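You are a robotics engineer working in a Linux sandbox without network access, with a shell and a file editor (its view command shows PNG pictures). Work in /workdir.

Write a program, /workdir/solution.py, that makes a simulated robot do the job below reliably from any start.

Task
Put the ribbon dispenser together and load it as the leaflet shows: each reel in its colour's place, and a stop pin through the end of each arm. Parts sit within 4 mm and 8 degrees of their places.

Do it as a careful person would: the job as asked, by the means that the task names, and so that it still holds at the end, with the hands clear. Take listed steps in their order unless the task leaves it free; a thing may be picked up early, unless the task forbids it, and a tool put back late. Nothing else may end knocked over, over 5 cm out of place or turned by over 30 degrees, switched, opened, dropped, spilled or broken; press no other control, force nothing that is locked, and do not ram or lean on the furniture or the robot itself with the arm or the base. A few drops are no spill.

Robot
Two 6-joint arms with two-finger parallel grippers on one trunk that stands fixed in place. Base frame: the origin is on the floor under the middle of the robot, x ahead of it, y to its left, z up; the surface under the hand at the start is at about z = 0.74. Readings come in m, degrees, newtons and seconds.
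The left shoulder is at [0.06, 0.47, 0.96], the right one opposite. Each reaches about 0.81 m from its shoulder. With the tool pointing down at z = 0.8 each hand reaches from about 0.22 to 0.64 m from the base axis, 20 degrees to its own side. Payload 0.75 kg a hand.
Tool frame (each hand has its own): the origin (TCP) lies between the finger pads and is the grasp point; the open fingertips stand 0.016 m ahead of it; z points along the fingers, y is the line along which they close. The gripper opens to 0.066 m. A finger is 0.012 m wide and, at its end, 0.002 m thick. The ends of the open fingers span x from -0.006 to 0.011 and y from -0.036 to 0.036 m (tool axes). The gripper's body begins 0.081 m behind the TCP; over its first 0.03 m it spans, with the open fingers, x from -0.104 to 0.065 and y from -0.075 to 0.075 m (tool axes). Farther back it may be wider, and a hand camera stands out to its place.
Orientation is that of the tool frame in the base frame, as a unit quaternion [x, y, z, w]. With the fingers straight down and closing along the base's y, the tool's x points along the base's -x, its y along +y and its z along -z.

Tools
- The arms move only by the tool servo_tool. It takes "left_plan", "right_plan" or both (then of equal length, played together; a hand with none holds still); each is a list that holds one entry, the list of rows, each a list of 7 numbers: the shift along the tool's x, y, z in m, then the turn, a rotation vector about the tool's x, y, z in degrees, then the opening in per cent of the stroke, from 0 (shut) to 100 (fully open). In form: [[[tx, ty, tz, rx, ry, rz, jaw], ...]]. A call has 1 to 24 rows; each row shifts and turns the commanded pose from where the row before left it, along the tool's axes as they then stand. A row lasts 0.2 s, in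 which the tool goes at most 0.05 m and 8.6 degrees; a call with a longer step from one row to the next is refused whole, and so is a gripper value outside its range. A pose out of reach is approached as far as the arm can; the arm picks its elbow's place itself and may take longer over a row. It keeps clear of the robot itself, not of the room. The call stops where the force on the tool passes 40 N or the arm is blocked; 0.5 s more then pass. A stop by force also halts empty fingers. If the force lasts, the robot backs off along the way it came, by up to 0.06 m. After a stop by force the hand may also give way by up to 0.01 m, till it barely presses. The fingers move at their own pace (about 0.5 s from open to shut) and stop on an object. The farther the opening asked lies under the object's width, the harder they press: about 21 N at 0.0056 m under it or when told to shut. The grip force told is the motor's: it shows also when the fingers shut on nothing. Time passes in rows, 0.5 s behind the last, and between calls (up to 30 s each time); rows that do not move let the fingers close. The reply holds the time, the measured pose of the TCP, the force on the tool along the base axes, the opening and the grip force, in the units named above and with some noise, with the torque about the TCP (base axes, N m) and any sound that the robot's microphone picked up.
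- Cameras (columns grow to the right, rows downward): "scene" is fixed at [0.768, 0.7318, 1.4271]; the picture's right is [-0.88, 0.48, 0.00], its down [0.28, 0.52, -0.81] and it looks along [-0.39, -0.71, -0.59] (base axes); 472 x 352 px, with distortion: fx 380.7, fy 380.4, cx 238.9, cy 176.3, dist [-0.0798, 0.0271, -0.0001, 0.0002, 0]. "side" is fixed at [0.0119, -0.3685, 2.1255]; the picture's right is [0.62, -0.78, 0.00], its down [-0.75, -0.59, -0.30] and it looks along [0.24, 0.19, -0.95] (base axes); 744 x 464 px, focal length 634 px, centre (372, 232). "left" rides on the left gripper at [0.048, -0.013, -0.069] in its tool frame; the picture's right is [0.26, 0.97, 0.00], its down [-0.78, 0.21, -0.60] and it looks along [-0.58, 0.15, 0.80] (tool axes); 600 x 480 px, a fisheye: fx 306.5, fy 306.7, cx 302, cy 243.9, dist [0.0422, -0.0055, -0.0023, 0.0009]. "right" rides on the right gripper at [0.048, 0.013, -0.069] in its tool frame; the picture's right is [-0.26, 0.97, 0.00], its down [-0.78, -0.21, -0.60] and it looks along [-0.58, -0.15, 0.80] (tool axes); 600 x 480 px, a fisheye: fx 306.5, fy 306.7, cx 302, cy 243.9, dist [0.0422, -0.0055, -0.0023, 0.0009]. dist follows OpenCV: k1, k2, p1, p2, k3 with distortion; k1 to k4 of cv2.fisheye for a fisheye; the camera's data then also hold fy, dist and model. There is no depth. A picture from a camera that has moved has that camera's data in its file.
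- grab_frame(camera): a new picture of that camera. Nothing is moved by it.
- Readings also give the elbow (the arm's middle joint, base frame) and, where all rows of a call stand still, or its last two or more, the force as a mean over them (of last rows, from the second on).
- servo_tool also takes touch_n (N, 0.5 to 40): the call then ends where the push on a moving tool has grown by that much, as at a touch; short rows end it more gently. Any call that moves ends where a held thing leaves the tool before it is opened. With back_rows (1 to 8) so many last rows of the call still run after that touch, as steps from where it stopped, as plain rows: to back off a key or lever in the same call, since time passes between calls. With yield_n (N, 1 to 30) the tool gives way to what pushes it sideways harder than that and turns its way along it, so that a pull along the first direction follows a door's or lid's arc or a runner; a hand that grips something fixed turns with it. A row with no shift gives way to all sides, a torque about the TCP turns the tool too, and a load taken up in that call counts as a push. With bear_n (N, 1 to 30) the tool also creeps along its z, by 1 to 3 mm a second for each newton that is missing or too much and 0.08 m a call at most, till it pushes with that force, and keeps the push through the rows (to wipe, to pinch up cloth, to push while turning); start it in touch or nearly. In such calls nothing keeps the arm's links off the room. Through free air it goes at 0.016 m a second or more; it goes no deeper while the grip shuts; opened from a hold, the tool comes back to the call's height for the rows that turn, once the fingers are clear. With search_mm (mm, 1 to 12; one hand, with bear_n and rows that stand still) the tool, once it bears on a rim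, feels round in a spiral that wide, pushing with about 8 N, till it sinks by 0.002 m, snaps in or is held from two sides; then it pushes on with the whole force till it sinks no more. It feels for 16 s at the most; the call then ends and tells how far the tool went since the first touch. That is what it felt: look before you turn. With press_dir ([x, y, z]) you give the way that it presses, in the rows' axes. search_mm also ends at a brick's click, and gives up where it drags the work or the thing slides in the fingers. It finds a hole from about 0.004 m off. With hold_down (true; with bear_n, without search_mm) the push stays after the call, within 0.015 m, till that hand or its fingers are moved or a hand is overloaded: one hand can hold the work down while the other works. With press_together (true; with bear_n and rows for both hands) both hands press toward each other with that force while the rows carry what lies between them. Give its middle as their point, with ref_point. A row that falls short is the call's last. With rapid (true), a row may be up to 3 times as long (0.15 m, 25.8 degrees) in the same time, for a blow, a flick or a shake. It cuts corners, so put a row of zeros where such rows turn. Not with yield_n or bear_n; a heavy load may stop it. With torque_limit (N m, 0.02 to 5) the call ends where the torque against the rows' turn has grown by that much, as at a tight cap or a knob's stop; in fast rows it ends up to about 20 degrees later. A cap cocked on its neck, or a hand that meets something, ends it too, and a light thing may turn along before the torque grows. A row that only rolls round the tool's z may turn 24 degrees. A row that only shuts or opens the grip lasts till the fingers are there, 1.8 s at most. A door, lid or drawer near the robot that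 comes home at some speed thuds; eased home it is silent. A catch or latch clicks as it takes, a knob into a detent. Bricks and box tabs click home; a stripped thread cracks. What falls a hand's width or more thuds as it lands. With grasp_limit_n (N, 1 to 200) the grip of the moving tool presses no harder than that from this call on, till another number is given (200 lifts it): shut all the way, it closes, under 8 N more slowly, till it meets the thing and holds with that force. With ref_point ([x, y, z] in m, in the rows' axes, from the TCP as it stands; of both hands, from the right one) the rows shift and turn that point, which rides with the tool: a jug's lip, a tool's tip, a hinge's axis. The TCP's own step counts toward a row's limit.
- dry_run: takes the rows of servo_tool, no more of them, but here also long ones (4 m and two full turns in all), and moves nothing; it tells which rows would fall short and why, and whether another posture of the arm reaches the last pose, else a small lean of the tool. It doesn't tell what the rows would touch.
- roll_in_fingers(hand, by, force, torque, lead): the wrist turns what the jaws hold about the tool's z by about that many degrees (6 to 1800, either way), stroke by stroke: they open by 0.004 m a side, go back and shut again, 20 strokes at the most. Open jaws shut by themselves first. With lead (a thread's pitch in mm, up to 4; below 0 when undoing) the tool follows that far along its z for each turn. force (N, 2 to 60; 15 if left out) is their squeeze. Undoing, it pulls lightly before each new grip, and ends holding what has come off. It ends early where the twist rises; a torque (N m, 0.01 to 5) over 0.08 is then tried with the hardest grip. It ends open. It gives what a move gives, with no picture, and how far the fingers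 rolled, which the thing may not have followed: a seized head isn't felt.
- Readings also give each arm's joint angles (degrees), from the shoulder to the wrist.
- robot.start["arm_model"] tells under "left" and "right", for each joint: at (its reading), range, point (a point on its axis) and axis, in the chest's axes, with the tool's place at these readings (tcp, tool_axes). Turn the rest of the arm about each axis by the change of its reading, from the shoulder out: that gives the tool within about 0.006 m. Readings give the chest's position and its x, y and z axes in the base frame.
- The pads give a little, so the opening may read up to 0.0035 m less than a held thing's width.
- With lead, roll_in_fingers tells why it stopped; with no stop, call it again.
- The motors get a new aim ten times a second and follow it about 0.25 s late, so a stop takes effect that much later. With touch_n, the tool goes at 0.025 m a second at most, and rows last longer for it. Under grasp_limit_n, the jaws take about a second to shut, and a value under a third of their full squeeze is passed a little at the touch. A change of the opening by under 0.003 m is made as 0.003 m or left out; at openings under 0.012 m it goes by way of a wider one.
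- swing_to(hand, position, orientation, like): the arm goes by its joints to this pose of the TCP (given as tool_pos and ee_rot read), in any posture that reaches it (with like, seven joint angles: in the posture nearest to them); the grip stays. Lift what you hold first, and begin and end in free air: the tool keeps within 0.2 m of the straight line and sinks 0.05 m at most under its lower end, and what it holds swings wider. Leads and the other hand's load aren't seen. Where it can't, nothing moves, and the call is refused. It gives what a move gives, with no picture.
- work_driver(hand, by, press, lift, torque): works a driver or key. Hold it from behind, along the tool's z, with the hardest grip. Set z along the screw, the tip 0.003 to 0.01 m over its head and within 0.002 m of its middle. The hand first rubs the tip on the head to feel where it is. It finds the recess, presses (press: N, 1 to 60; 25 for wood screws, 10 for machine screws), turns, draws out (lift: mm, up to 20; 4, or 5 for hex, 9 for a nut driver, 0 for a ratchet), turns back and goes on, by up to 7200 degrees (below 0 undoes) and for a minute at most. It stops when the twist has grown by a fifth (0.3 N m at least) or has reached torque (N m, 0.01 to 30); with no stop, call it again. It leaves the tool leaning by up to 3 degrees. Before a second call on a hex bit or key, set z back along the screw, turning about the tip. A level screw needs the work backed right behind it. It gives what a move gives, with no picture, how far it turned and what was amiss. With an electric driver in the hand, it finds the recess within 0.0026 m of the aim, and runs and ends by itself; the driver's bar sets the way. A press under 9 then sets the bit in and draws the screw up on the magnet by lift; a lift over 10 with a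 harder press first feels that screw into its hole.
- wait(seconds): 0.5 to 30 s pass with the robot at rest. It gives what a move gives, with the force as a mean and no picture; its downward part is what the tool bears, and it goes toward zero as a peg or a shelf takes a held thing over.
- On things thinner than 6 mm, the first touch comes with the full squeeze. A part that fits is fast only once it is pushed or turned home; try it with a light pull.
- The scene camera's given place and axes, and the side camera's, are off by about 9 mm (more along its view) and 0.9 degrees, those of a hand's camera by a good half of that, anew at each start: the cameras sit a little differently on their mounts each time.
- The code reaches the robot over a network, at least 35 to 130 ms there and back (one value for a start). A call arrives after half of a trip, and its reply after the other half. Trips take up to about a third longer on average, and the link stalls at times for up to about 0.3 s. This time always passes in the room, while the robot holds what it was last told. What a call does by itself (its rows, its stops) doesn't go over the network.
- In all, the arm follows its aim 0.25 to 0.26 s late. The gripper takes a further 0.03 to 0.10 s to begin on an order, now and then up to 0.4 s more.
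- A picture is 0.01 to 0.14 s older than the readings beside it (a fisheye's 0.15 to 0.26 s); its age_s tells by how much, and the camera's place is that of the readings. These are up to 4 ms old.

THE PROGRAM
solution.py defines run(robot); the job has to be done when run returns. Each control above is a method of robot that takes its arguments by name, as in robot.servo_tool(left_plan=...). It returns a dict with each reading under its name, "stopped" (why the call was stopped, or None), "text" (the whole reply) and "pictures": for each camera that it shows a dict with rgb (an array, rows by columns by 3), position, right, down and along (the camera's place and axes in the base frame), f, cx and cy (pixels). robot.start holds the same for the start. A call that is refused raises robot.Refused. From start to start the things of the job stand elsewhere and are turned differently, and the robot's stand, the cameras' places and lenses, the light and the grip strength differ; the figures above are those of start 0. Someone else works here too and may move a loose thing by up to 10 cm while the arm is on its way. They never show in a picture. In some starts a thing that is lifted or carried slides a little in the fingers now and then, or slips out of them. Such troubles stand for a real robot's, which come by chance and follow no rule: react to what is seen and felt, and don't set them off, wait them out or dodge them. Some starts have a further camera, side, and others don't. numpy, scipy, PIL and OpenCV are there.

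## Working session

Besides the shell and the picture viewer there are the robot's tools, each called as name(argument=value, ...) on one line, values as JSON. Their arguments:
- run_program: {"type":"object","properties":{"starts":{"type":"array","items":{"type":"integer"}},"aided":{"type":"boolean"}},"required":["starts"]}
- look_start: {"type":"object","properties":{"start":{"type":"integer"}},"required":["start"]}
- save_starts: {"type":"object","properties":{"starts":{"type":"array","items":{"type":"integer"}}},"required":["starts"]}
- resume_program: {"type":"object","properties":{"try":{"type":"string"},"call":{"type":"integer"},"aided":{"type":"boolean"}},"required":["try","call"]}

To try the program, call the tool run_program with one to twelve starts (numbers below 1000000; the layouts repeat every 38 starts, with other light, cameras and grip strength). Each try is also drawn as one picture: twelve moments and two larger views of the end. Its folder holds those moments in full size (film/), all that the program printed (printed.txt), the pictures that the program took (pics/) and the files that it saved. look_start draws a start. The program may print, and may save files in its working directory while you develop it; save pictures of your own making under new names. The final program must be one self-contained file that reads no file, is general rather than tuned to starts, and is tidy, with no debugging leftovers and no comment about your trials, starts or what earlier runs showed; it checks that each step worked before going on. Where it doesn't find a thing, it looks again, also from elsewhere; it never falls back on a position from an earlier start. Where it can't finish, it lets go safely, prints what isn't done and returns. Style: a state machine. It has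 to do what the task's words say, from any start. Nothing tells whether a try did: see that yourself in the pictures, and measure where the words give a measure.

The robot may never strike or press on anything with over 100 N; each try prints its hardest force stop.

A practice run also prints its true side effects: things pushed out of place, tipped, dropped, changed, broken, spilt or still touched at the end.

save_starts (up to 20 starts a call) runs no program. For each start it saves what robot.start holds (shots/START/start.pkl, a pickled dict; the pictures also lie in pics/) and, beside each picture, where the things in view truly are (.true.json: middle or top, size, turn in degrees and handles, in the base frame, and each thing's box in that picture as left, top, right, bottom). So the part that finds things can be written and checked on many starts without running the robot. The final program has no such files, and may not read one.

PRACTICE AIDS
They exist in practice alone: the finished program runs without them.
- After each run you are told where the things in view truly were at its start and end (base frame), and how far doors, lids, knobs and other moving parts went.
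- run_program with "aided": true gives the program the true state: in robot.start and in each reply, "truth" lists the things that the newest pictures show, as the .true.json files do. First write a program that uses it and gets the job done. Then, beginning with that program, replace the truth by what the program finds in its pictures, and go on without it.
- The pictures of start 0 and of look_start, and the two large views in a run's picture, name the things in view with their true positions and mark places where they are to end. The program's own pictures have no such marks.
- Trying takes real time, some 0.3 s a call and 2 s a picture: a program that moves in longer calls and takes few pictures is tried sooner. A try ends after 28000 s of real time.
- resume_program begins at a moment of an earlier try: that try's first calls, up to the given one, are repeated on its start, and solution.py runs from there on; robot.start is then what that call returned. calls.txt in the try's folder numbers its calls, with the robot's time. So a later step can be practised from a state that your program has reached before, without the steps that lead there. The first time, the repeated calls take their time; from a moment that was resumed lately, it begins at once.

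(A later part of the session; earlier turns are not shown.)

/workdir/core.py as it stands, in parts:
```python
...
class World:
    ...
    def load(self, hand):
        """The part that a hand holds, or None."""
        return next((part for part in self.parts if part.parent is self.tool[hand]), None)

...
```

View /workdir/v/a.png

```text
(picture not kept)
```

```bash
cd /workdir && cat src/e_finding.py
```

```text
# ---------------------------------------------------------------- finding things

# Each ribbon's red, green and blue as shares of those of the white hub beside it.
RIBBONS = {'red': (0.98, 0.16, 0.20), 'orange': (1.02, 0.51, 0.06), 'yellow': (1.05, 0.94, 0.24),
           'green': (0.16, 0.52, 0.21), 'blue': (0.20, 0.42, 0.81), 'purple': (0.53, 0.27, 0.77),
           'pink': (1.07, 0.72, 0.84), 'cream': (1.03, 1.00, 0.85), 'teal': (0.12, 0.63, 0.62),
           'brown': (0.46, 0.28, 0.14)}
# What points down, in the upright's own frame, while it stands and when it has fallen onto the end of a rod.
RESTS = [(0, 0, -1), (0.68, 0.32, -0.67), (-0.68, 0.32, -0.67), (0.52, 0, -0.85), (-0.52, 0, -0.85)]
PINS = ['first pin', 'second pin', 'third pin', 'fourth pin']


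class Chart:
    """A view redrawn as the map of a level plane: rows run along x, columns along y."""
    ORIGIN, SIZE = np.array([0.14, -0.66]), np.array([0.72, 1.32])

    def __init__(self, world, view, level, step):
        self.step, camera = step, world.pose(world.camera[view.hand])
        x, y = np.meshgrid(*(start + np.arange(0, size, step) for start, size in zip(self.ORIGIN, self.SIZE)),
                           indexing='ij')
        self.sights = apply(inverse(camera), np.dstack([x, y, np.full_like(x, level)])).astype(np.float32)
        pixels = view.project(self.sights)
        self.rgb = view.sample(view.rgb, pixels).astype(np.float32) + 1
        coarse = self.sights[::3, ::3]
        hidden = world.screens(view.hand, parts=False).hide(coarse.reshape(-1, 3)).reshape(coarse.shape[:2])
        self.seen = view.inside(pixels) & ~hidden.repeat(3, 0).repeat(3, 1)[:x.shape[0], :x.shape[1]]
        self.seen &= np.hypot(x - camera[0, 3], y - camera[1, 3]) < 1.4 * (camera[2, 3] - level)

    def mean(self, image, inner, outer):
        """The mean of an image over a ring about each place."""
        n = int(outer / self.step)
        r = np.hypot(*np.mgrid[-n:n + 1, -n:n + 1]) * self.step
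        mask = ((r >= inner) & (r <= outer)).astype(np.float32)
        return cv2.filter2D(image.astype(np.float32), -1, mask / mask.sum())

    def peaks(self, score, least, apart):
        """The cells where a score is over least and the highest within a distance, best first."""
        top = (score > least) & (score == ndimage.maximum_filter(score, int(2 * apart / self.step) + 1))
        return [tuple(cell) for cell in np.argwhere(top)[np.argsort(-score[top])]]


def spot_reels(world, view):
    """Lines of sight to white hubs with a dark bore."""
    chart = Chart(world, view, BOARD_TOP + REEL_WIDTH, 0.002)
    white = chart.rgb.min(2)
    hub, square, bright, seen = (chart.mean(image, 0.007, 0.011)
                                 for image in (white, white ** 2, chart.rgb.max(2), chart.seen))
    score = 1 - (chart.mean(white, 0, 0.003) + 2 * np.sqrt(np.abs(square - hub ** 2)) + bright - hub) / hub
    return [chart.sights[cell] for cell in chart.peaks(score * (seen > 0.99), 0.05, 0.02)[:14]]


def spot_pins(world, view):
    """Lines of sight to small red spots."""
    chart = Chart(world, view, BOARD_TOP + PIN_HEAD / 2, 0.002)
    red = (chart.rgb[..., 0] > 2 * chart.rgb[..., 1:].max(2)) & (chart.rgb[..., 0] > 40)
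    score = chart.mean(red, 0, 0.008) - 3 * chart.mean(red, 0.018, 0.03)
    seen = chart.mean(chart.seen, 0, 0.03) > 0.8
    return [chart.sights[cell] for cell in chart.peaks(score * seen, 0.25, 0.02)[:10]]


def spot_ribbon(world, view, colour):
    """Lines of sight to patches of a ribbon's colour that are about as large as a reel."""
    chart = Chart(world, view, BOARD_TOP + REEL_RADIUS, 0.003)
    like = chart.seen / (1 + (np.arccos(np.clip(unit(chart.rgb) @ unit(colour), 0, 1)) / rad(8)) ** 2)
    score = chart.mean(like, 0, 0.028) - chart.mean(like, 0.036, 0.048) / (chart.mean(chart.seen, 0.036, 0.048) + 0.01)
    return [chart.sights[cell] for cell in chart.peaks(score, 0.08, 0.04)]


def brownness(shades):
    red, green, blue = shades
    return np.where((red - green > 0.24) & (red - green < 0.6) & (red - blue > 0.5), 1, -0.6)


def blueness(shades):
    red, _, blue = shades
    return np.clip((blue - red + 0.06) / 0.12, -1, 1)


def spot_slabs(world, views, whites, shape, level, vote):
    """The poses in which a slab's outline best parts the votes of several views for its colour from those against."""
    votes, count = 0.0, 0.01
    for view in views:
        world.begin(view)
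        chart = Chart(world, view, level, 0.005)
        shades = np.log(chart.rgb / whites.get(view.hand, 255)).transpose(2, 0, 1)
        seen = chart.seen & (shades.max(0) > -1.5)
        votes, count = votes + seen * vote(shades), count + seen
    grid = np.dstack([*np.mgrid[-45:46, -45:46] * chart.step, np.zeros((91, 91))])
    yaws, scores = rad(np.arange(-90, 90, 2)), []
    for yaw in yaws:
        beyond = (np.abs(apply(turn(-Z * yaw), grid)[..., :2]) - shape.half).max(2)
        inside, around = beyond < 0, (beyond >= 0) & (beyond < 0.025)
        stencil = (0.65 * inside / inside.sum() - 0.35 * around / around.sum()).astype(np.float32)
        scores.append(cv2.filter2D((votes / count).astype(np.float32), -1, stencil, borderType=cv2.BORDER_CONSTANT))
    scores = np.array(scores)
    return [standing(*(chart.ORIGIN + chart.step * np.array([i, j])), level, yaws[scores[:, i, j].argmax()])
            for i, j in chart.peaks(scores.max(0), 0.3, 0.15)]


def spot_upright(world, views, white, down, levels):
    """Likely poses of the upright with a given side down, from its edges in several views at once.

    levels gives, for places on the table, the heights that it may rest at there."""
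    rest = UPRIGHT.resting(inverse(frame(0.045 * Z, -np.array(down), Y)))
    flank = ROD_RADIUS * unit(np.cross(down, X))
    lines = [straight([-0.9 * end, y, z] + s * flank, [0.9 * end, y, z] + s * flank, 6, Z, Z)
             for y, z, _, end in RODS.values() for s in (1, -1)]
    for x in (-PLATE_HALF, PLATE_HALF):
        lines += [straight([x, -0.058, 0.0645], [x, 0.032, 0.1075], 5, Z, Z),
                  straight([x, 0.072, 0.02], [x, 0.072, 0.09], 3, Z, Z),
                  straight([x, -0.072, 0.01], [x, -0.072, 0.04], 2, Z, Z)]
    samples = np.float32(apply(rest, np.vstack(lines)[:, :3]))
    ways, sheets = np.float32(np.vstack(lines)[:, 3:6] @ rest[:3, :3].T), []
    for view in views:
        red, green, blue = np.log((cv2.blur(view.rgb, (3, 3)) + 1.0) / white).transpose(2, 0, 1)
        wood = ((red - blue > 0.2) & (red - green < 0.3) & (red > -1.3)).astype(np.uint8)
        shown = cv2.erode((red > -1.3).astype(np.uint8), np.ones((9, 9))) * view.inside(np.indices(view.size).T)
        back = inverse(world.tool_at(view.hand, view.joints) @ world.camera[view.hand].pose).astype(np.float32)
        sheets.append((view, back, shown, shown * cv2.dilate(wood, np.ones((5, 5)))))

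    def merit(places, blur):
        turns = Rotation.from_euler('xyz', places[:, 3:]).as_matrix().astype(np.float32).transpose(0, 2, 1)
        points, tangents, total, count = samples @ turns + np.float32(places[:, None, :3]), ways @ turns, 0.0, 30.0
        for view, back, shown, gate in sheets:
            direction, v, u = view.cells(apply(back, points), tangents @ back[:3, :3].T)
            total += (view.ridge_maps(UPRIGHT, blur)[direction, v, u] * gate[v, u]).sum(1)
            count += shown[v, u].sum(1)
        return total / count

    places = np.array([[*place, 0, 0, yaw] for place in levels for yaw in rad(np.arange(0, 360, 10))])
    scatter = np.repeat([MM, rad(0.8)], 3) * ([1, 1, 0, 0, 0, 1] if down[0] == 0 else 1)
    for blur, step, kept in ((5, 4, 1500), (3, 2, 300), (2, 1, 60), (1, 0, 60)):
        merits = np.concatenate([merit(batch, blur) for batch in np.array_split(places, len(places) // 4000 + 1)])
        best = places[np.argsort(-merits)[:kept]]
        places = np.repeat(best, 25, 0) + step * scatter * world.random.standard_normal((25 * kept, 6))
    distinct = []
    for place in best:
        if all(norm((place - other) * [1, 1, 0, 0, 0, 0.1]) > 0.02 for other in distinct):
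            distinct.append(place)
    return [shift(place[:3]) @ turn(Rotation.from_euler('xyz', place[3:]).as_rotvec()) @ rest for place in distinct[:3]]


def reel_shades(view, T, screens):
    """The colours of the ribbon and the hub of a reel at T, or None if too little of its face shows."""
    face, shades = -np.sign(T[:3, 2] @ T[:3, 3]) * REEL_WIDTH / 2 * Z, []
    for radius in (0.022, 0.011):
        points = apply(T, face + radius * spokes(Z, 24))
        pixels = view.project(points)
        pixels = pixels[view.inside(pixels) & ~screens.hide(points)]
        if len(pixels) < 14:
            return None
        shades.append(np.median(view.sample(view.rgb, pixels[None])[0], axis=0) + 1)
    return shades


def ribbon_name(ribbon, hub):
    misses = {name: norm(ribbon / hub - shares) for name, shares in RIBBONS.items()}
    name = min(misses, key=misses.get)
    return name if misses[name] < 0.2 else None


class Scene:
    """The parts of the job: finds them in views and follows them from view to view."""

    def __init__(self, world):
        self.world, self.named, self.white, self.outcome = world, {}, {}, {}

    def known(self, name):
        return name in self.named and not self.named[name].lost

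    def slab_under(self, point):
        """The foot or the board that lies at a place, or None."""
        return next((part for part in self.world.parts if isinstance(part.shape, Slab) and not part.lost
                     and (np.abs(apply(inverse(self.world.pose(part)), point)[:2]) < part.shape.half).all()), None)

    def ground(self, point):
        slab = self.slab_under(point)
        return TABLE if slab is None else self.world.pose(slab)[2, 3]

    def meet(self, view, sight, level):
        """Where a line of sight meets a level."""
        camera = self.world.pose(self.world.camera[view.hand])
        way = camera[:3, :3] @ sight
        return camera[:3, 3] + way * (level - camera[2, 3]) / way[2]

    def candidate(self, view, shape, pose, doubt, prior=None):
        """The fit to a view of a part that may be at about this pose; without a prior, it is flat on the ground."""
        prior = standing_doubt(shape, 30, 15) if prior is None else prior
        part = self.world.add(None, None, pose, prior, shape)
        fit = self.world.fit(view, part, doubt=doubt)
        fit.origin = shape, pose, prior
        self.world.discard(part)
        return fit

    def enrol(self, view, name, fit):
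        """Takes a candidate for the known part of its name or, if that can't be there, as its new place."""
        world, part, (shape, pose, prior) = self.world, self.named.get(name), fit.origin
        if part is None:
            part = self.named[name] = world.add(name, None, pose, prior, shape)
        elif not part.lost and (part.parent is not None or world.accept(world.fit(view, part, guess=fit.pose))):
            self.outcome[part] = True
            return
        world.put(part, None, pose if shape.round else shape.nearest(pose, part.pose), prior)
        self.outcome[part] = world.accept(world.fit(view, part, guess=fit.pose), 0.4)
        part.lost = not self.outcome[part]

    def explained(self, point, shape, distance):
        """Whether a part of this shape that was just seen lies near a point."""
        return any(norm(self.world.pose(part)[:2, 3] - point[:2]) < distance
                   for part in self.world.parts if part.shape is shape and self.outcome.get(part))

    def vacant(self, point):
        """Whether a point is clear of the known reels and pins, and of the leaflet with its pictures of them."""
        fenced = any((planes @ [*point, 1]).max() < 0 for planes in self.world.fences)
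        return not fenced and all(norm(self.world.pose(part)[:3, 3] - point) > part.shape.radius + 0.005
                                  for part in self.world.parts if part.shape.round and not part.lost)

    def name_reel(self, view, T):
        """The name of a reel at T in the camera's frame, if it has one, and the colour of its hub."""
        shades = reel_shades(view, T, self.world.screens(view.hand, parts=False))
        return (ribbon_name(*shades), shades[1]) if shades else (None, None)

    def find_reels(self, view):
        """Fits a flat reel to each hub."""
        for sight in spot_reels(self.world, view):
            point = self.meet(view, sight, BOARD_TOP + REEL_WIDTH)
            ground = self.ground(point) if all(self.known(hand + ' board') for hand in SIDE) else BOARD_TOP
            pose = shift(self.meet(view, sight, ground + REEL_WIDTH) - REEL_WIDTH / 2 * Z)
            name, _ = self.name_reel(view, inverse(self.world.pose(self.world.camera[view.hand])) @ pose)
            if name is None or self.explained(point, REEL, 0.03):
                continue
            fit = self.candidate(view, REEL, pose, spread([2, 2, 1], 0.3))
            if fit.support > 0.66 and fit.evidence >= 12:
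                name, white = self.name_reel(view, fit.pose)
                if name is not None:
                    self.white[view.hand] = white
                    self.enrol(view, name, fit)

    def find_astray(self, view, name):
        """Looks for a reel or a pin where its colour shows: flat, leaning from an edge or lying on its side."""
        if name in PINS:
            shape, sights, middle = PIN, spot_pins(self.world, view), PIN_HEAD / 2
            stances = [(90, yaw) for yaw in range(0, 360, 20)]
            doubt, prior = spread([0.5, 1.7, 1.7], [6, 1, 0.1]), spread([0.5, 20, 20], [15, 1, 0.1])
        else:
            colour = self.white.get(view.hand, 1) * np.array(RIBBONS[name])
            shape, sights, middle = REEL, spot_ribbon(self.world, view, colour), 0.0
            tilts = (0, 1, 1), (22, 360, 45), (44, 360, 30), (67, 360, 24), (90, 180, 20)
            stances = [(tilt, yaw) for tilt, end, step in tilts for yaw in range(0, end, step)]
            doubt, prior = spread(4, [7, 7, 0.1]), spread(15, [15, 15, 0.1])
        trials, sights = [], [s for s in sights if self.vacant(self.meet(view, s, BOARD_TOP + shape.girth / 2))]
        for sight in sights[:3]:
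            grounds = {self.ground(self.meet(view, sight, level + shape.girth / 2)) for level in (TABLE, FOOT_TOP)}
            for ground, (tilt, yaw) in itertools.product(grounds, rad(stances)):
                point = self.meet(view, sight, ground + shape.girth / 2 * np.sin(tilt) + REEL_WIDTH / 2 * np.cos(tilt))
                pose = standing(*point, yaw) @ turn(Y * tilt) @ shift(-middle * Z)
                fit = self.candidate(view, shape, pose, doubt, prior if tilt else None)
                if fit.evidence >= 12 and fit.support > 0.72 and fit.surprise < 12:
                    trials.append((fit.support + 0.1 * (tilt == 0), fit))
        log('astray', name, len(sights), sorted((round(float(m), 2) for m, _ in trials), reverse=True)[:6])
        if trials:
            self.enrol(view, name, max(trials, key=lambda trial: trial[0])[1])

    def find_foot(self, views):
        """Fits the foot, either way round, to each view where its colour shows, and takes the best fit."""
        world, trials = self.world, []
        for pose in spot_slabs(world, views, self.white, FOOT, FOOT_TOP, brownness)[:2]:
            for view, yaw in itertools.product(views, (0, np.pi / 2)):
                world.begin(view)
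                doubt = spread([8, 8, 1], [0.3, 0.3, 3])
                trials.append((view, self.candidate(view, FOOT, pose @ turn(Z * yaw), doubt)))
        trials = [(view, fit) for view, fit in trials if fit.support > 0.75 and fit.evidence > 11]
        if trials:
            best, fit = max(trials, key=lambda trial: (trial[1].support - 0.6) * trial[1].evidence)
            world.begin(best)
            self.enrol(best, 'foot', fit)
            for view in views:
                if view is not best and self.known('foot'):
                    world.begin(view)
                    world.observe(view, self.named['foot'], 0.72)

    def find_boards(self, views):
        for pose in spot_slabs(self.world, views, self.white, BOARD, BOARD_TOP, blueness):
            name = 'left board' if pose[1, 3] > 0 else 'right board'
            if name not in self.named:
                self.named[name] = self.world.add(name, None, pose, spread(3, 1), BOARD)

    def find_pins(self, view):
        """Looks for the pins that are missing; they stand in the right board."""
        if all(map(self.known, PINS)) or not self.known('right board'):
            return
        for sight in spot_pins(self.world, view):
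            point = self.meet(view, sight, BOARD_TOP + PIN_HEAD / 2) - PIN_HEAD / 2 * Z
            names = [name for name in PINS if not self.known(name)]
            if names and self.vacant(point) and self.slab_under(point) is self.named['right board']:
                fit = self.candidate(view, PIN, shift(point), spread([2, 2, 1], 0.3))
                if fit.support > 0.45 and fit.evidence >= 10:
                    self.enrol(view, names[0], fit)

    def try_upright(self, views, pose, prior):
        """Adds an upright at a pose and fits it to some views. Gives it, and how much the views speak for it."""
        part, merit = self.world.add('upright', None, pose, prior, UPRIGHT), 0.0
        for view in views:
            self.world.begin(view)
            fit = self.world.fit(view, part)
            merit += (fit.support - 0.5 - 0.2 * (self.world.accept(fit) is False)) * fit.evidence
        return part, merit

    def find_upright(self, views):
        """Looks for the upright in several views of one camera: standing on its tenon, else fallen to either side."""
        world, white = self.world, self.white.get(views[0].hand)
        cameras = [(world.tool_at(view.hand, view.joints) @ world.camera[view.hand].pose)[:2, 3] for view in views]
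        grid = np.mgrid[0.25:0.8:0.012, -0.05:0.58:0.012].reshape(2, -1).T
        grid = grid[cdist(grid, cameras).min(1) < 0.32]
        grounds = np.array([self.ground([x, y, 0]) for x, y in grid])
        trials = []
        for down in RESTS if white is not None and len(grid) else ():
            stands = down[0] == 0
            levels = np.c_[grid, grounds]
            if stands:
                levels = np.vstack([levels, levels[grounds > TABLE] - SLOT_DEPTH * Z])
            for pose in spot_upright(world, views, white, down, levels):
                prior = standing_doubt(UPRIGHT, 3, 2) if stands else spread(3, 3)
                _, merit = copy.deepcopy(self).try_upright(views, pose, prior)
                trials.append((merit, pose, prior))
                log('upright?', down, tp(pose), round(merit, 1))
            if max(merit for merit, _, _ in trials) > 20:
                break
        merit, pose, prior = max(trials, key=lambda trial: trial[0], default=(0, None, None))
        if merit > 10:
            if 'upright' in self.named:
                world.discard(self.named['upright'])
            self.named['upright'], _ = self.try_upright(views, pose, prior)

    def follow(self, view):
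        """Fits the parts near the camera whose places are sure enough not to be mixed up, the foot first."""
        world, camera = self.world, self.world.camera[view.hand]
        distances = {part: norm(world.pose(part, camera)[:3, 3]) for part in world.parts}
        for part in sorted(distances, key=lambda part: (part.shape is not FOOT, distances[part])):
            if (not part.lost and part.shape is not BOARD and self.outcome.get(part) is None
                    and distances[part] < (0.3 if part.shape is PIN else 0.5)
                    and np.trace(world.doubt(part, camera)[:3, :3]) < 0.011 ** 2):
                self.outcome[part] = world.observe(view, part, 0.72)

    def lock_on(self, view, part):
        """Observes a part that may have slid on the table or in the fingers; the farther, the better it has to fit."""
        world, best = self.world, None
        for mm, degrees, cost in ((0.1, 0.1, 0), (1.5, 1.5, 0.1), (5, 5, 0.18), (13, 12, 0.24)):
            slip = sliding(part.pose, part.shape, mm, degrees)
            if part.parent is not None:
                into = adjoint(inverse(part.pose))
                slip = into @ spread(mm * np.array([1, 0.15, 1]), degrees * np.array([0.25, 1, 0.25])) @ into.T
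            world.loosen(part, slip)
            fit = world.fit(view, part)
            world.loosen(part, -slip)
            trust = (fit.support * fit.evidence + 0.55) / (fit.evidence + 1)
            merit = trust * (fit.surprise < 20) * (fit.evidence >= 6 or cost == 0) - cost
            if best is None or merit > best[0]:
                best = merit, fit, slip
            if best[0] > 0.8 - cost:
                break
        merit, fit, slip = best
        if part.parent is None and merit < 0.5:
            return False
        world.loosen(part, slip)
        return world.accept(fit, expected=part.parent is not None)

    def refit(self, view, part):
        """Fits a part that is needed now. Gives whether it was seen; the foot vouches for the upright in it."""
        world, parent = self.world, part.parent
        if parent not in world.parts:
            self.outcome[part] = self.lock_on(view, part)
            return bool(self.outcome[part])
        vouched = parent.shape is FOOT and (self.outcome.get(parent) or self.refit(view, parent)) and not part.lost
        self.outcome[part] = world.observe(view, part, 0.72 if part.lost else 0.55, parent.shape is UPRIGHT) or None
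        return bool(vouched or self.outcome[part])

    def scan(self, view):
        """Follows what is known in a view, and looks for what is new or has been moved."""
        self.outcome = {}
        self.follow(view)
        self.find_reels(view)
        self.find_pins(view)

    def review(self, views):
        """Looks in several views at once for the large parts that are missing, then for pins."""
        if not self.known('foot'):
            self.find_foot(views)
        if not all(self.known(hand + ' board') for hand in SIDE):
            self.find_boards(views)
        own = [view for view in views if view.hand == views[0].hand]
        if not self.known('upright') and self.known('left board') and len(own) > 2:
            self.find_upright(own)
        for view in views:
            self.world.begin(view)
            self.find_pins(view)
```

```bash
cd /workdir && cat sh.py | head -30; ls runs/062_start1041/pics/*.png | sed 's/.*\///' | head -60 | tr '\n' ' '; cat src/z_dev.py; cat ck.py
```

```text
import sys,glob,cv2
from mont import mont
# usage: sh.py [cols= sc= crop=] RUN:n RUN:n n ...   (RUN like 033_start8 or 033)
a=sys.argv[1:]; crop=None; sc=0.42; cols=3; ims=[]
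for x in a:
    if '=' in x:
        k,v=x.split('=')
        if k=='crop': crop=[int(t) for t in v.split(',')]
        if k=='sc': sc=float(v)
        if k=='cols': cols=int(v)
        continue
    if ':' in x: r,x=x.split(':'); d=sorted(glob.glob('/workdir/runs/%s'%r)+glob.glob('/workdir/runs/%s_*'%r))[-1]
    im=cv2.imread(f'{d}/o{int(x):04d}.jpg')
    if crop: im=im[crop[1]:crop[3],crop[0]:crop[2]].copy()
    cv2.putText(im,x,(5,30),0,1,(0,255,255),2); ims.append(im)
mont(ims,'/workdir/v/a.png',min(cols,len(ims)),sc)
000_left.png 000_right.png 000_scene.png 000_side.png 007_left.png 011_left.png 014_left.png 018_left.png 024_right.png 028_right.png 032_right.png 036_right.png 043_left.png 047_left.png 051_left.png 055_left.png 058_left.png 062_left.png 066_left.png 069_left.png 073_left.png 077_left.png 081_left.png 084_left.png 089_left.png 094_left.png 097_left.png 101_left.png 106_right.png 110_right.png 118_right.png 124_left.png 127_left.png 131_left.png 136_left.png 143_right.png 148_right.png 153_right.png 156_right.png 159_right.png 162_right.png 168_right.png 175_left.png 181_left.png 186_left.png 190_left.png 193_left.png 196_left.png 199_left.png 203_left.png 207_left.png 213_right.png 220_right.png 224_right.png 229_right.png 232_right.png 235_right.png 238_right.png 242_right.png 248_left.png import pickle,os,time,sys,glob,traceback
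np.set_printoptions(suppress=True,linewidth=200,precision=2)
def sd(C): s=np.sqrt(np.abs(np.diag(C))); return np.r_[s[:3]*1000,deg(s[3:])].round(2)
def tw(t): return np.r_[t[:3]*1000,deg(t[3:])].round(2)
def tp(T): return tw(twist_of(T))
LOG=open('log.txt','w')
def log(*a): print(*a,file=LOG,flush=True)
class Counted:
    def __init__(s,r): s.r=r; s.n=0; s.start=r.start; s.Refused=r.Refused
    def __getattr__(s,k):
        f=getattr(s.r,k)
        def g(**a):
            out=f(**a); s.n+=1
            if k not in('wait','grab_frame'):
                h='left' if 'left_plan' in a or a.get('hand')=='left' else 'right'
                opt={x:y for x,y in a.items() if not x.endswith('plan') and k!='swing_to' and x!='press_dir'}
                log(f"   [{s.n}] {out['time']} {k[:5]} {h[0]} n={len(a.get(h+'_plan',[[]])[0])} {opt or ''} p={out[h+'_tool_pos']} F={out[h+'_contact_force']} w={out[h+'_gripper_width']}",
                    {x:y for x,y in out.items() if y is not None and x not in s.start and x not in('pictures','text') and 'mean force' not in x and 'allow' not in x} or '',out['stopped'] or '')
                s.text=out['text']
            return out
        return g
DUMP=False; FITS=[]; VIEW=[None,0]
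_fit=World.fit
def _fit2(self,view,part,*a,**k):
    f=_fit(self,view,part,*a,**k); f.view=view; f.name=part.name; f.screens=self.screens(view.hand,part) if DUMP else None; FITS.append(f); return f
World.fit=_fit2
def flush():
    v=VIEW[0]
    if v is not None:
        im=cv2.resize(v.rgb[...,::-1],None,fx=2,fy=2,interpolation=cv2.INTER_CUBIC); txt=[]
        for f in FITS:
            if f.view is not v or not hasattr(f,'outline'): continue
            txt.append(f'{f.name}:{f.support:.2f}/{f.evidence:.0f}/{f.surprise:.0f}')
            for p,m,c in zip(f.outline.pixels(f.pose)[0],f.met,f.outline.clear):
                cv2.circle(im,tuple(((p+0.5)*2-0.5).round().astype(int)),1,(0,255,0) if m and c else (0,0,255) if c else (255,128,0),-1)
        cv2.imwrite(f'o{VIEW[1]:04d}.jpg',im[::-1,::-1],[cv2.IMWRITE_JPEG_QUALITY,85]); log(f'  view {VIEW[1]} {v.hand[0]}',*[t for t in txt if not t.startswith('None')])
        if DUMP: pickle.dump((v.rgb,v.centre,v.focal,v.lens,v.hand,v.width,[(f.name,f.pose,f.support,f.screens.solids,f.screens.balls) for f in FITS if f.view is v and hasattr(f,'outline') and f.name]),open(f'f{VIEW[1]:04d}.pkl','wb'))
    FITS.clear(); VIEW[0]=None
_view=Rig.view
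def _view2(self,hand,*a,**k):
    flush(); v=_view(self,hand,*a,**k); VIEW[:]=[v,self.robot.n]; return v
Rig.view=_view2
_call=Rig.call
def _call2(self,*a,**k): flush(); return _call(self,*a,**k)
Rig.call=_call2
class Pk(pickle.Pickler):
    def persistent_id(s,o):
        if isinstance(o,Counted): return 'robot'
        if isinstance(o,Shape):
            for k,v in globals().items():
                if v is o: return k
        if isinstance(o,type) and globals().get(o.__name__) is o: return o.__name__
def save(job):
    job.rig.take(job.rig.robot.wait(seconds=0.5)); r=job.rig.reply
    job.rig.reply={k:v for k,v in r.items() if k!='pictures'}
    n=job.rig.robot.n
    with open(f"ck_{r['time']}_{r['left_tool_pos'][0]}_{r['right_tool_pos'][0]}_{n}.pkl",'wb') as f: Pk(f).dump(job)
    log(f"STATE {job.state} {getattr(job,'step','')} at call {n}, t={r['time']}, cpu={time.process_time():.0f}")
def load(robot):
    robot=Counted(robot); r=robot.start
    if r['time']<0.3: return Job(robot)
    key=np.array([r['time'],r['left_tool_pos'][0],r['right_tool_pos'][0]]); log('resume at',key.tolist())
    f=min(sorted(glob.glob("/workdir/runs/*/ck_*.pkl")),key=lambda f:np.abs(np.array(f.split('ck_')[1].split('_')[:3],float)-key)@[1,3000,3000]); log(f)
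    u=pickle.Unpickler(open(f,'rb')); u.persistent_load=lambda k: robot if k=='robot' else globals()[k]
    robot.n=int(f[:-4].split('_')[-1]); job=u.load()
    job.__dict__.setdefault('dip',3.3)
    return job
def report(job):
    W=job.world
    log('PARTS',*[f"{p.name} {tp(W.pose(p))[:3].round(0)};" for p in W.parts]); log('offsets',[deg(W.chain[h].offsets) for h in SIDE])
def drive(job,until=(),troubles=12):
    try:
        while job.state and job.state not in until and sum(job.failures.values())<troubles:
            if job.state not in('decide','recover'): save(job)
            job.advance()
        save(job); print('undone:',job.undone())
    except Exception:
        flush(); log(traceback.format_exc()); print(traceback.format_exc().splitlines()[-1])
    flush(); report(job)
_trim=Arm.trim
def _trim2(self,T,point,*a,**k):
    m=self.miss(T,point); r=_trim(self,T,point,*a,**k); log('    trim',tw(m),'->',tw(self.miss(T,point))); return r
Arm.trim=_trim2
import core,pickle,glob,sys
from core import *
import numpy as np
np.set_printoptions(suppress=True,linewidth=200,precision=2)
def sd(C): s=np.sqrt(np.abs(np.diag(C))); return np.r_[s[:3]*1000,deg(s[3:])].round(2)
def tw(t): return np.r_[t[:3]*1000,deg(t[3:])].round(2)
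def tp(T): return tw(twist_of(T))
core.log=print; core.tp=tp; core.sd=sd
def ck(run,n):
    f=glob.glob(f'/workdir/runs/{run}/ck_*_{n}.pkl')[0]
    u=pickle.Unpickler(open(f,'rb')); u.persistent_load=lambda k: None if k=='robot' else getattr(core,k); return u.load()
def why(job,hand,q,width=None):
    """nearest obstacle and ball"""
    W=job.world; R=Room(W,hand,width); balls=R.body(hand,q,R.balls)
    H=np.maximum.reduceat(np.c_[balls[:,:3],np.ones(len(balls))]@R.planes.T,R.starts,axis=1)-balls[:,3:]
    names=['table','trunk']+['fence']*len(W.fences)+[p.name for p in W.parts if p.parent is not W.tool[hand] for _ in p.shape.solids]
    i,j=np.unravel_index(H.argmin(),H.shape); arm=(cdist(balls[:,:3],R.far[:,:3])-balls[:,3:]-R.far[:,3]).min()
    return f'{names[j]} {H[i,j]*1000:.1f} ball {(R.balls[i]*1000).round() if i<len(R.balls) else "arm"} other arm {arm*1000:.0f}'
```

```bash
cd /workdir && python3 - <<'E'
import cv2,numpy as np
ims=[cv2.imread(f'runs/062_start1041/pics/{n}_left.png') for n in ('007','011','014','018')]
cv2.imwrite('v/a.png',np.vstack([np.hstack(ims[:2]),np.hstack(ims[2:])]))
E
```

```text
(no output)
```

View /workdir/v/a.png

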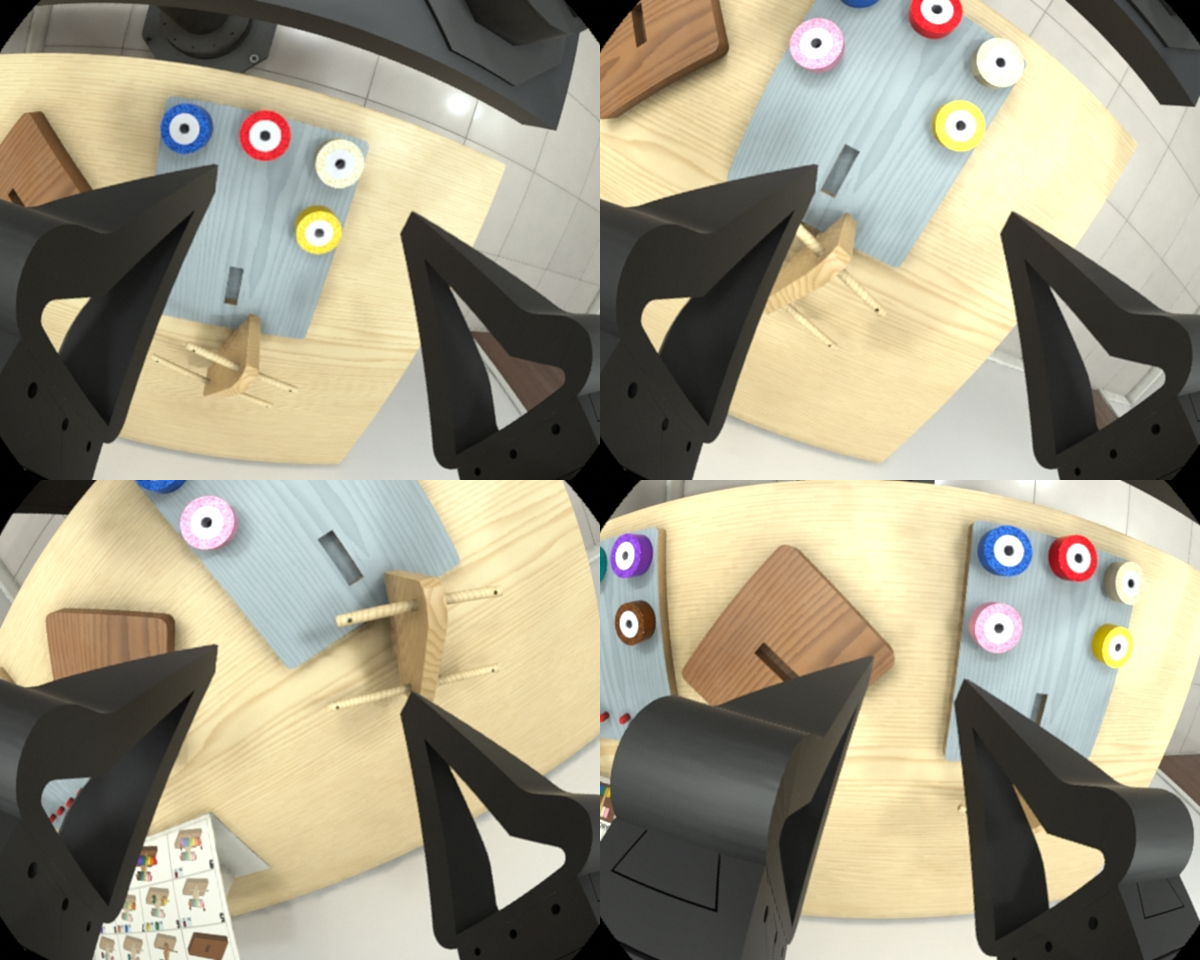

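```bash
cd /workdir && ls shots | tr '\n' ' ' | head -c 400; echo; ls shots/0 shots/0/pics; python3 -c "
import json
d=json.load(open('shots/0/pics/000_side.true.json'))
print(type(d)); print(json.dumps(d)[:900])"; cat runs/062_start1041/pics/014_left.json; ls runs | wc -l; sed -n 1,75p src/c_vision.py
```

```text
0 1 10 100 101 102 103 104 105 106 107 108 109 11 110 111 112 113 114 115 116 117 118 119 12 13 14 15 16 17 18 19 2 20 21 22 23 24 25 26 27 28 29 3 30 31 32 33 34 35 36 37 4 5 6 7 8 9 
shots/0:
pics
start.pkl

shots/0/pics:
000_left.json
000_left.png
000_left.true.json
000_right.json
000_right.png
000_right.true.json
000_scene.json
000_scene.png
000_scene.true.json
000_side.json
000_side.png
000_side.true.json
<class 'dict'>
{"time_s": 0.0, "things": [{"name": "dispenser foot", "centre": [0.445, 0.018, 0.754], "size": [0.21, 0.18, 0.028], "yaw": 83.0, "tilt": 0, "foot_top_z": [0.74, 0.768], "box": [302, 122, 416, 232]}, {"name": "dispenser upright", "centre": [0.49, 0.341, 0.81], "size": [0.208, 0.144, 0.132], "yaw": -87.0, "tilt": 0, "foot_top_z": [0.744, 0.876], "box": [216, 31, 298, 81]}, {"name": "ribbon reel", "centre": [0.376, 0.421, 0.77], "size": [0.053, 0.053, 0.025], "yaw": -87.0, "tilt": 0, "foot_top_z": [0.758, 0.783]}, {"name": "ribbon reel", "centre": [0.302, -0.364, 0.77], "size": [0.053, 0.053, 0.025], "yaw": -89.0, "tilt": 0, "foot_top_z": [0.758, 0.783], "box": [443, 310, 469, 336]}, {"name": "ribbon reel", "centre": [0.281, 0.34, 0.77], "size": [0.053, 0.053, 0.025], "yaw": -27.0, "tilt": 0, "foot_top_z": [0.758, 0.783], "box": [195, 132, 221, 157]}, {"name": "ribbon reel", "centre": [0.38
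{"position": [0.4711, 0.2428, 1.0926], "right": [0.5907, 0.8064, 0.0274], "down": [0.6581, -0.5011, 0.5619], "along": [0.4668, -0.3139, -0.8268], "f": 306.5, "cx": 302.0, "cy": 243.9, "fy": 306.7, "dist": [0.0422, -0.0055, -0.0023, 0.0009], "model": "fisheye", "age_s": 0.202}175


# ---------------------------------------------------------------- pictures

class View:
    """A picture from a hand's fisheye camera, with that arm's joint angles and opening."""

    def __init__(self, picture, hand, joints, width):
        self.hand, self.joints, self.width = hand, joints, width
        self.rgb = picture['rgb']
        self.lab = cv2.cvtColor(self.rgb.astype(np.float32) / 255, cv2.COLOR_RGB2Lab)
        self.centre = np.float32([picture['cx'], picture['cy']])
        self.focal, self.lens = np.float32([picture['f'], picture['fy']]), np.float32([*picture['dist'][::-1], 1])
        self.size = np.array(self.rgb.shape[1::-1])
        self.ridges = {}

    def project(self, points):
        """Pixels of points given in the camera's frame."""
        off = np.hypot(points[..., 0], points[..., 1]) + 1e-12
        angle = np.minimum(np.arctan2(off, points[..., 2]), 1.6)
        return self.centre + self.focal * points[..., :2] * (angle * np.polyval(self.lens, angle ** 2) / off)[..., None]

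    def inside(self, pixels):
        return (((pixels > 6) & (pixels < self.size - 7)).all(-1)
                & (norm((pixels - self.centre) / self.focal, axis=-1) < 1.08))

    def sample(self, image, pixels):
        """Values of an image at a two-dimensional array of pixels."""
        pixels = pixels.astype(np.float32)
        return cv2.remap(image, pixels[..., 0], pixels[..., 1], cv2.INTER_LINEAR, borderMode=cv2.BORDER_REPLICATE)

    def cells(self, points, tangents):
        """Where in the ridge maps some edge samples fall: direction, row and column."""
        pixels = self.project(points)
        ahead = self.project(points + 5e-4 * tangents) - pixels
        direction = np.round(np.arctan2(ahead[..., 0], -ahead[..., 1]) / (np.pi / 8)).astype(int) % 8
        u, v = np.clip(pixels + 0.5, 0, self.size - 1).astype(int).transpose(2, 0, 1)
        return direction, v, u

    def channels(self, shape):
        """The image in which a shape's edges are sought: the dark fingers need no colour."""
        if isinstance(shape, Fingers):
            return np.dstack([self.rgb.max(2).clip(50, 130).astype(np.float32)] * 3) / 3
        return self.lab * np.float32([1, 1.5, 1.5])

    def ridge_maps(self, shape, blur):
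        """For eight directions of an edge: how surely (0 to 255) such an edge runs within about blur pixels."""
        key = isinstance(shape, Fingers)
        if (key, 0) not in self.ridges:
            image = cv2.GaussianBlur(self.channels(shape), (0, 0), 1.0)
            gx, gy = (cv2.Sobel(image, -1, *order) / 8 for order in ((1, 0), (0, 1)))
            xx, xy, yy = (gx * gx).sum(2), (gx * gy).sum(2), (gy * gy).sum(2)
            direction, strength = np.arctan2(2 * xy, xx - yy), (xx + yy) / (xx + yy + 4.0)
            self.ridges[key, 0] = [np.uint8(255 * strength * np.maximum(np.cos(direction - k * np.pi / 4), 0) ** 2)
                                   for k in range(8)]
        if (key, blur) not in self.ridges:
            disc = cv2.getStructuringElement(cv2.MORPH_ELLIPSE, (2 * blur - 1,) * 2)
            self.ridges[key, blur] = np.array([cv2.GaussianBlur(cv2.dilate(m, disc), (0, 0), 0.6 * blur)
                                               for m in self.ridges[key, 0]])
        return self.ridges[key, blur]


def behind(points, T, planes, shrink):
    """Which points a convex solid at the pose T hides from an eye at the origin."""
    normals = planes[:, :3] @ T[:3, :3].T
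    start = planes[:, 3] - normals @ T[:3, 3] + shrink
    end = points @ normals.T + start
    cut = start / (start - end + 1e-15)
    enter = np.where((start > 0) & (end <= 0), cut, 0).max(1)
    leave = np.where((start <= 0) & (end > 0), cut, 1).min(1)
    return (enter < leave) & ~((start > 0) & (end > 0)).any(1)


class Screens:
    """What may hide things from a camera: convex solids and balls, in the camera's frame."""
```

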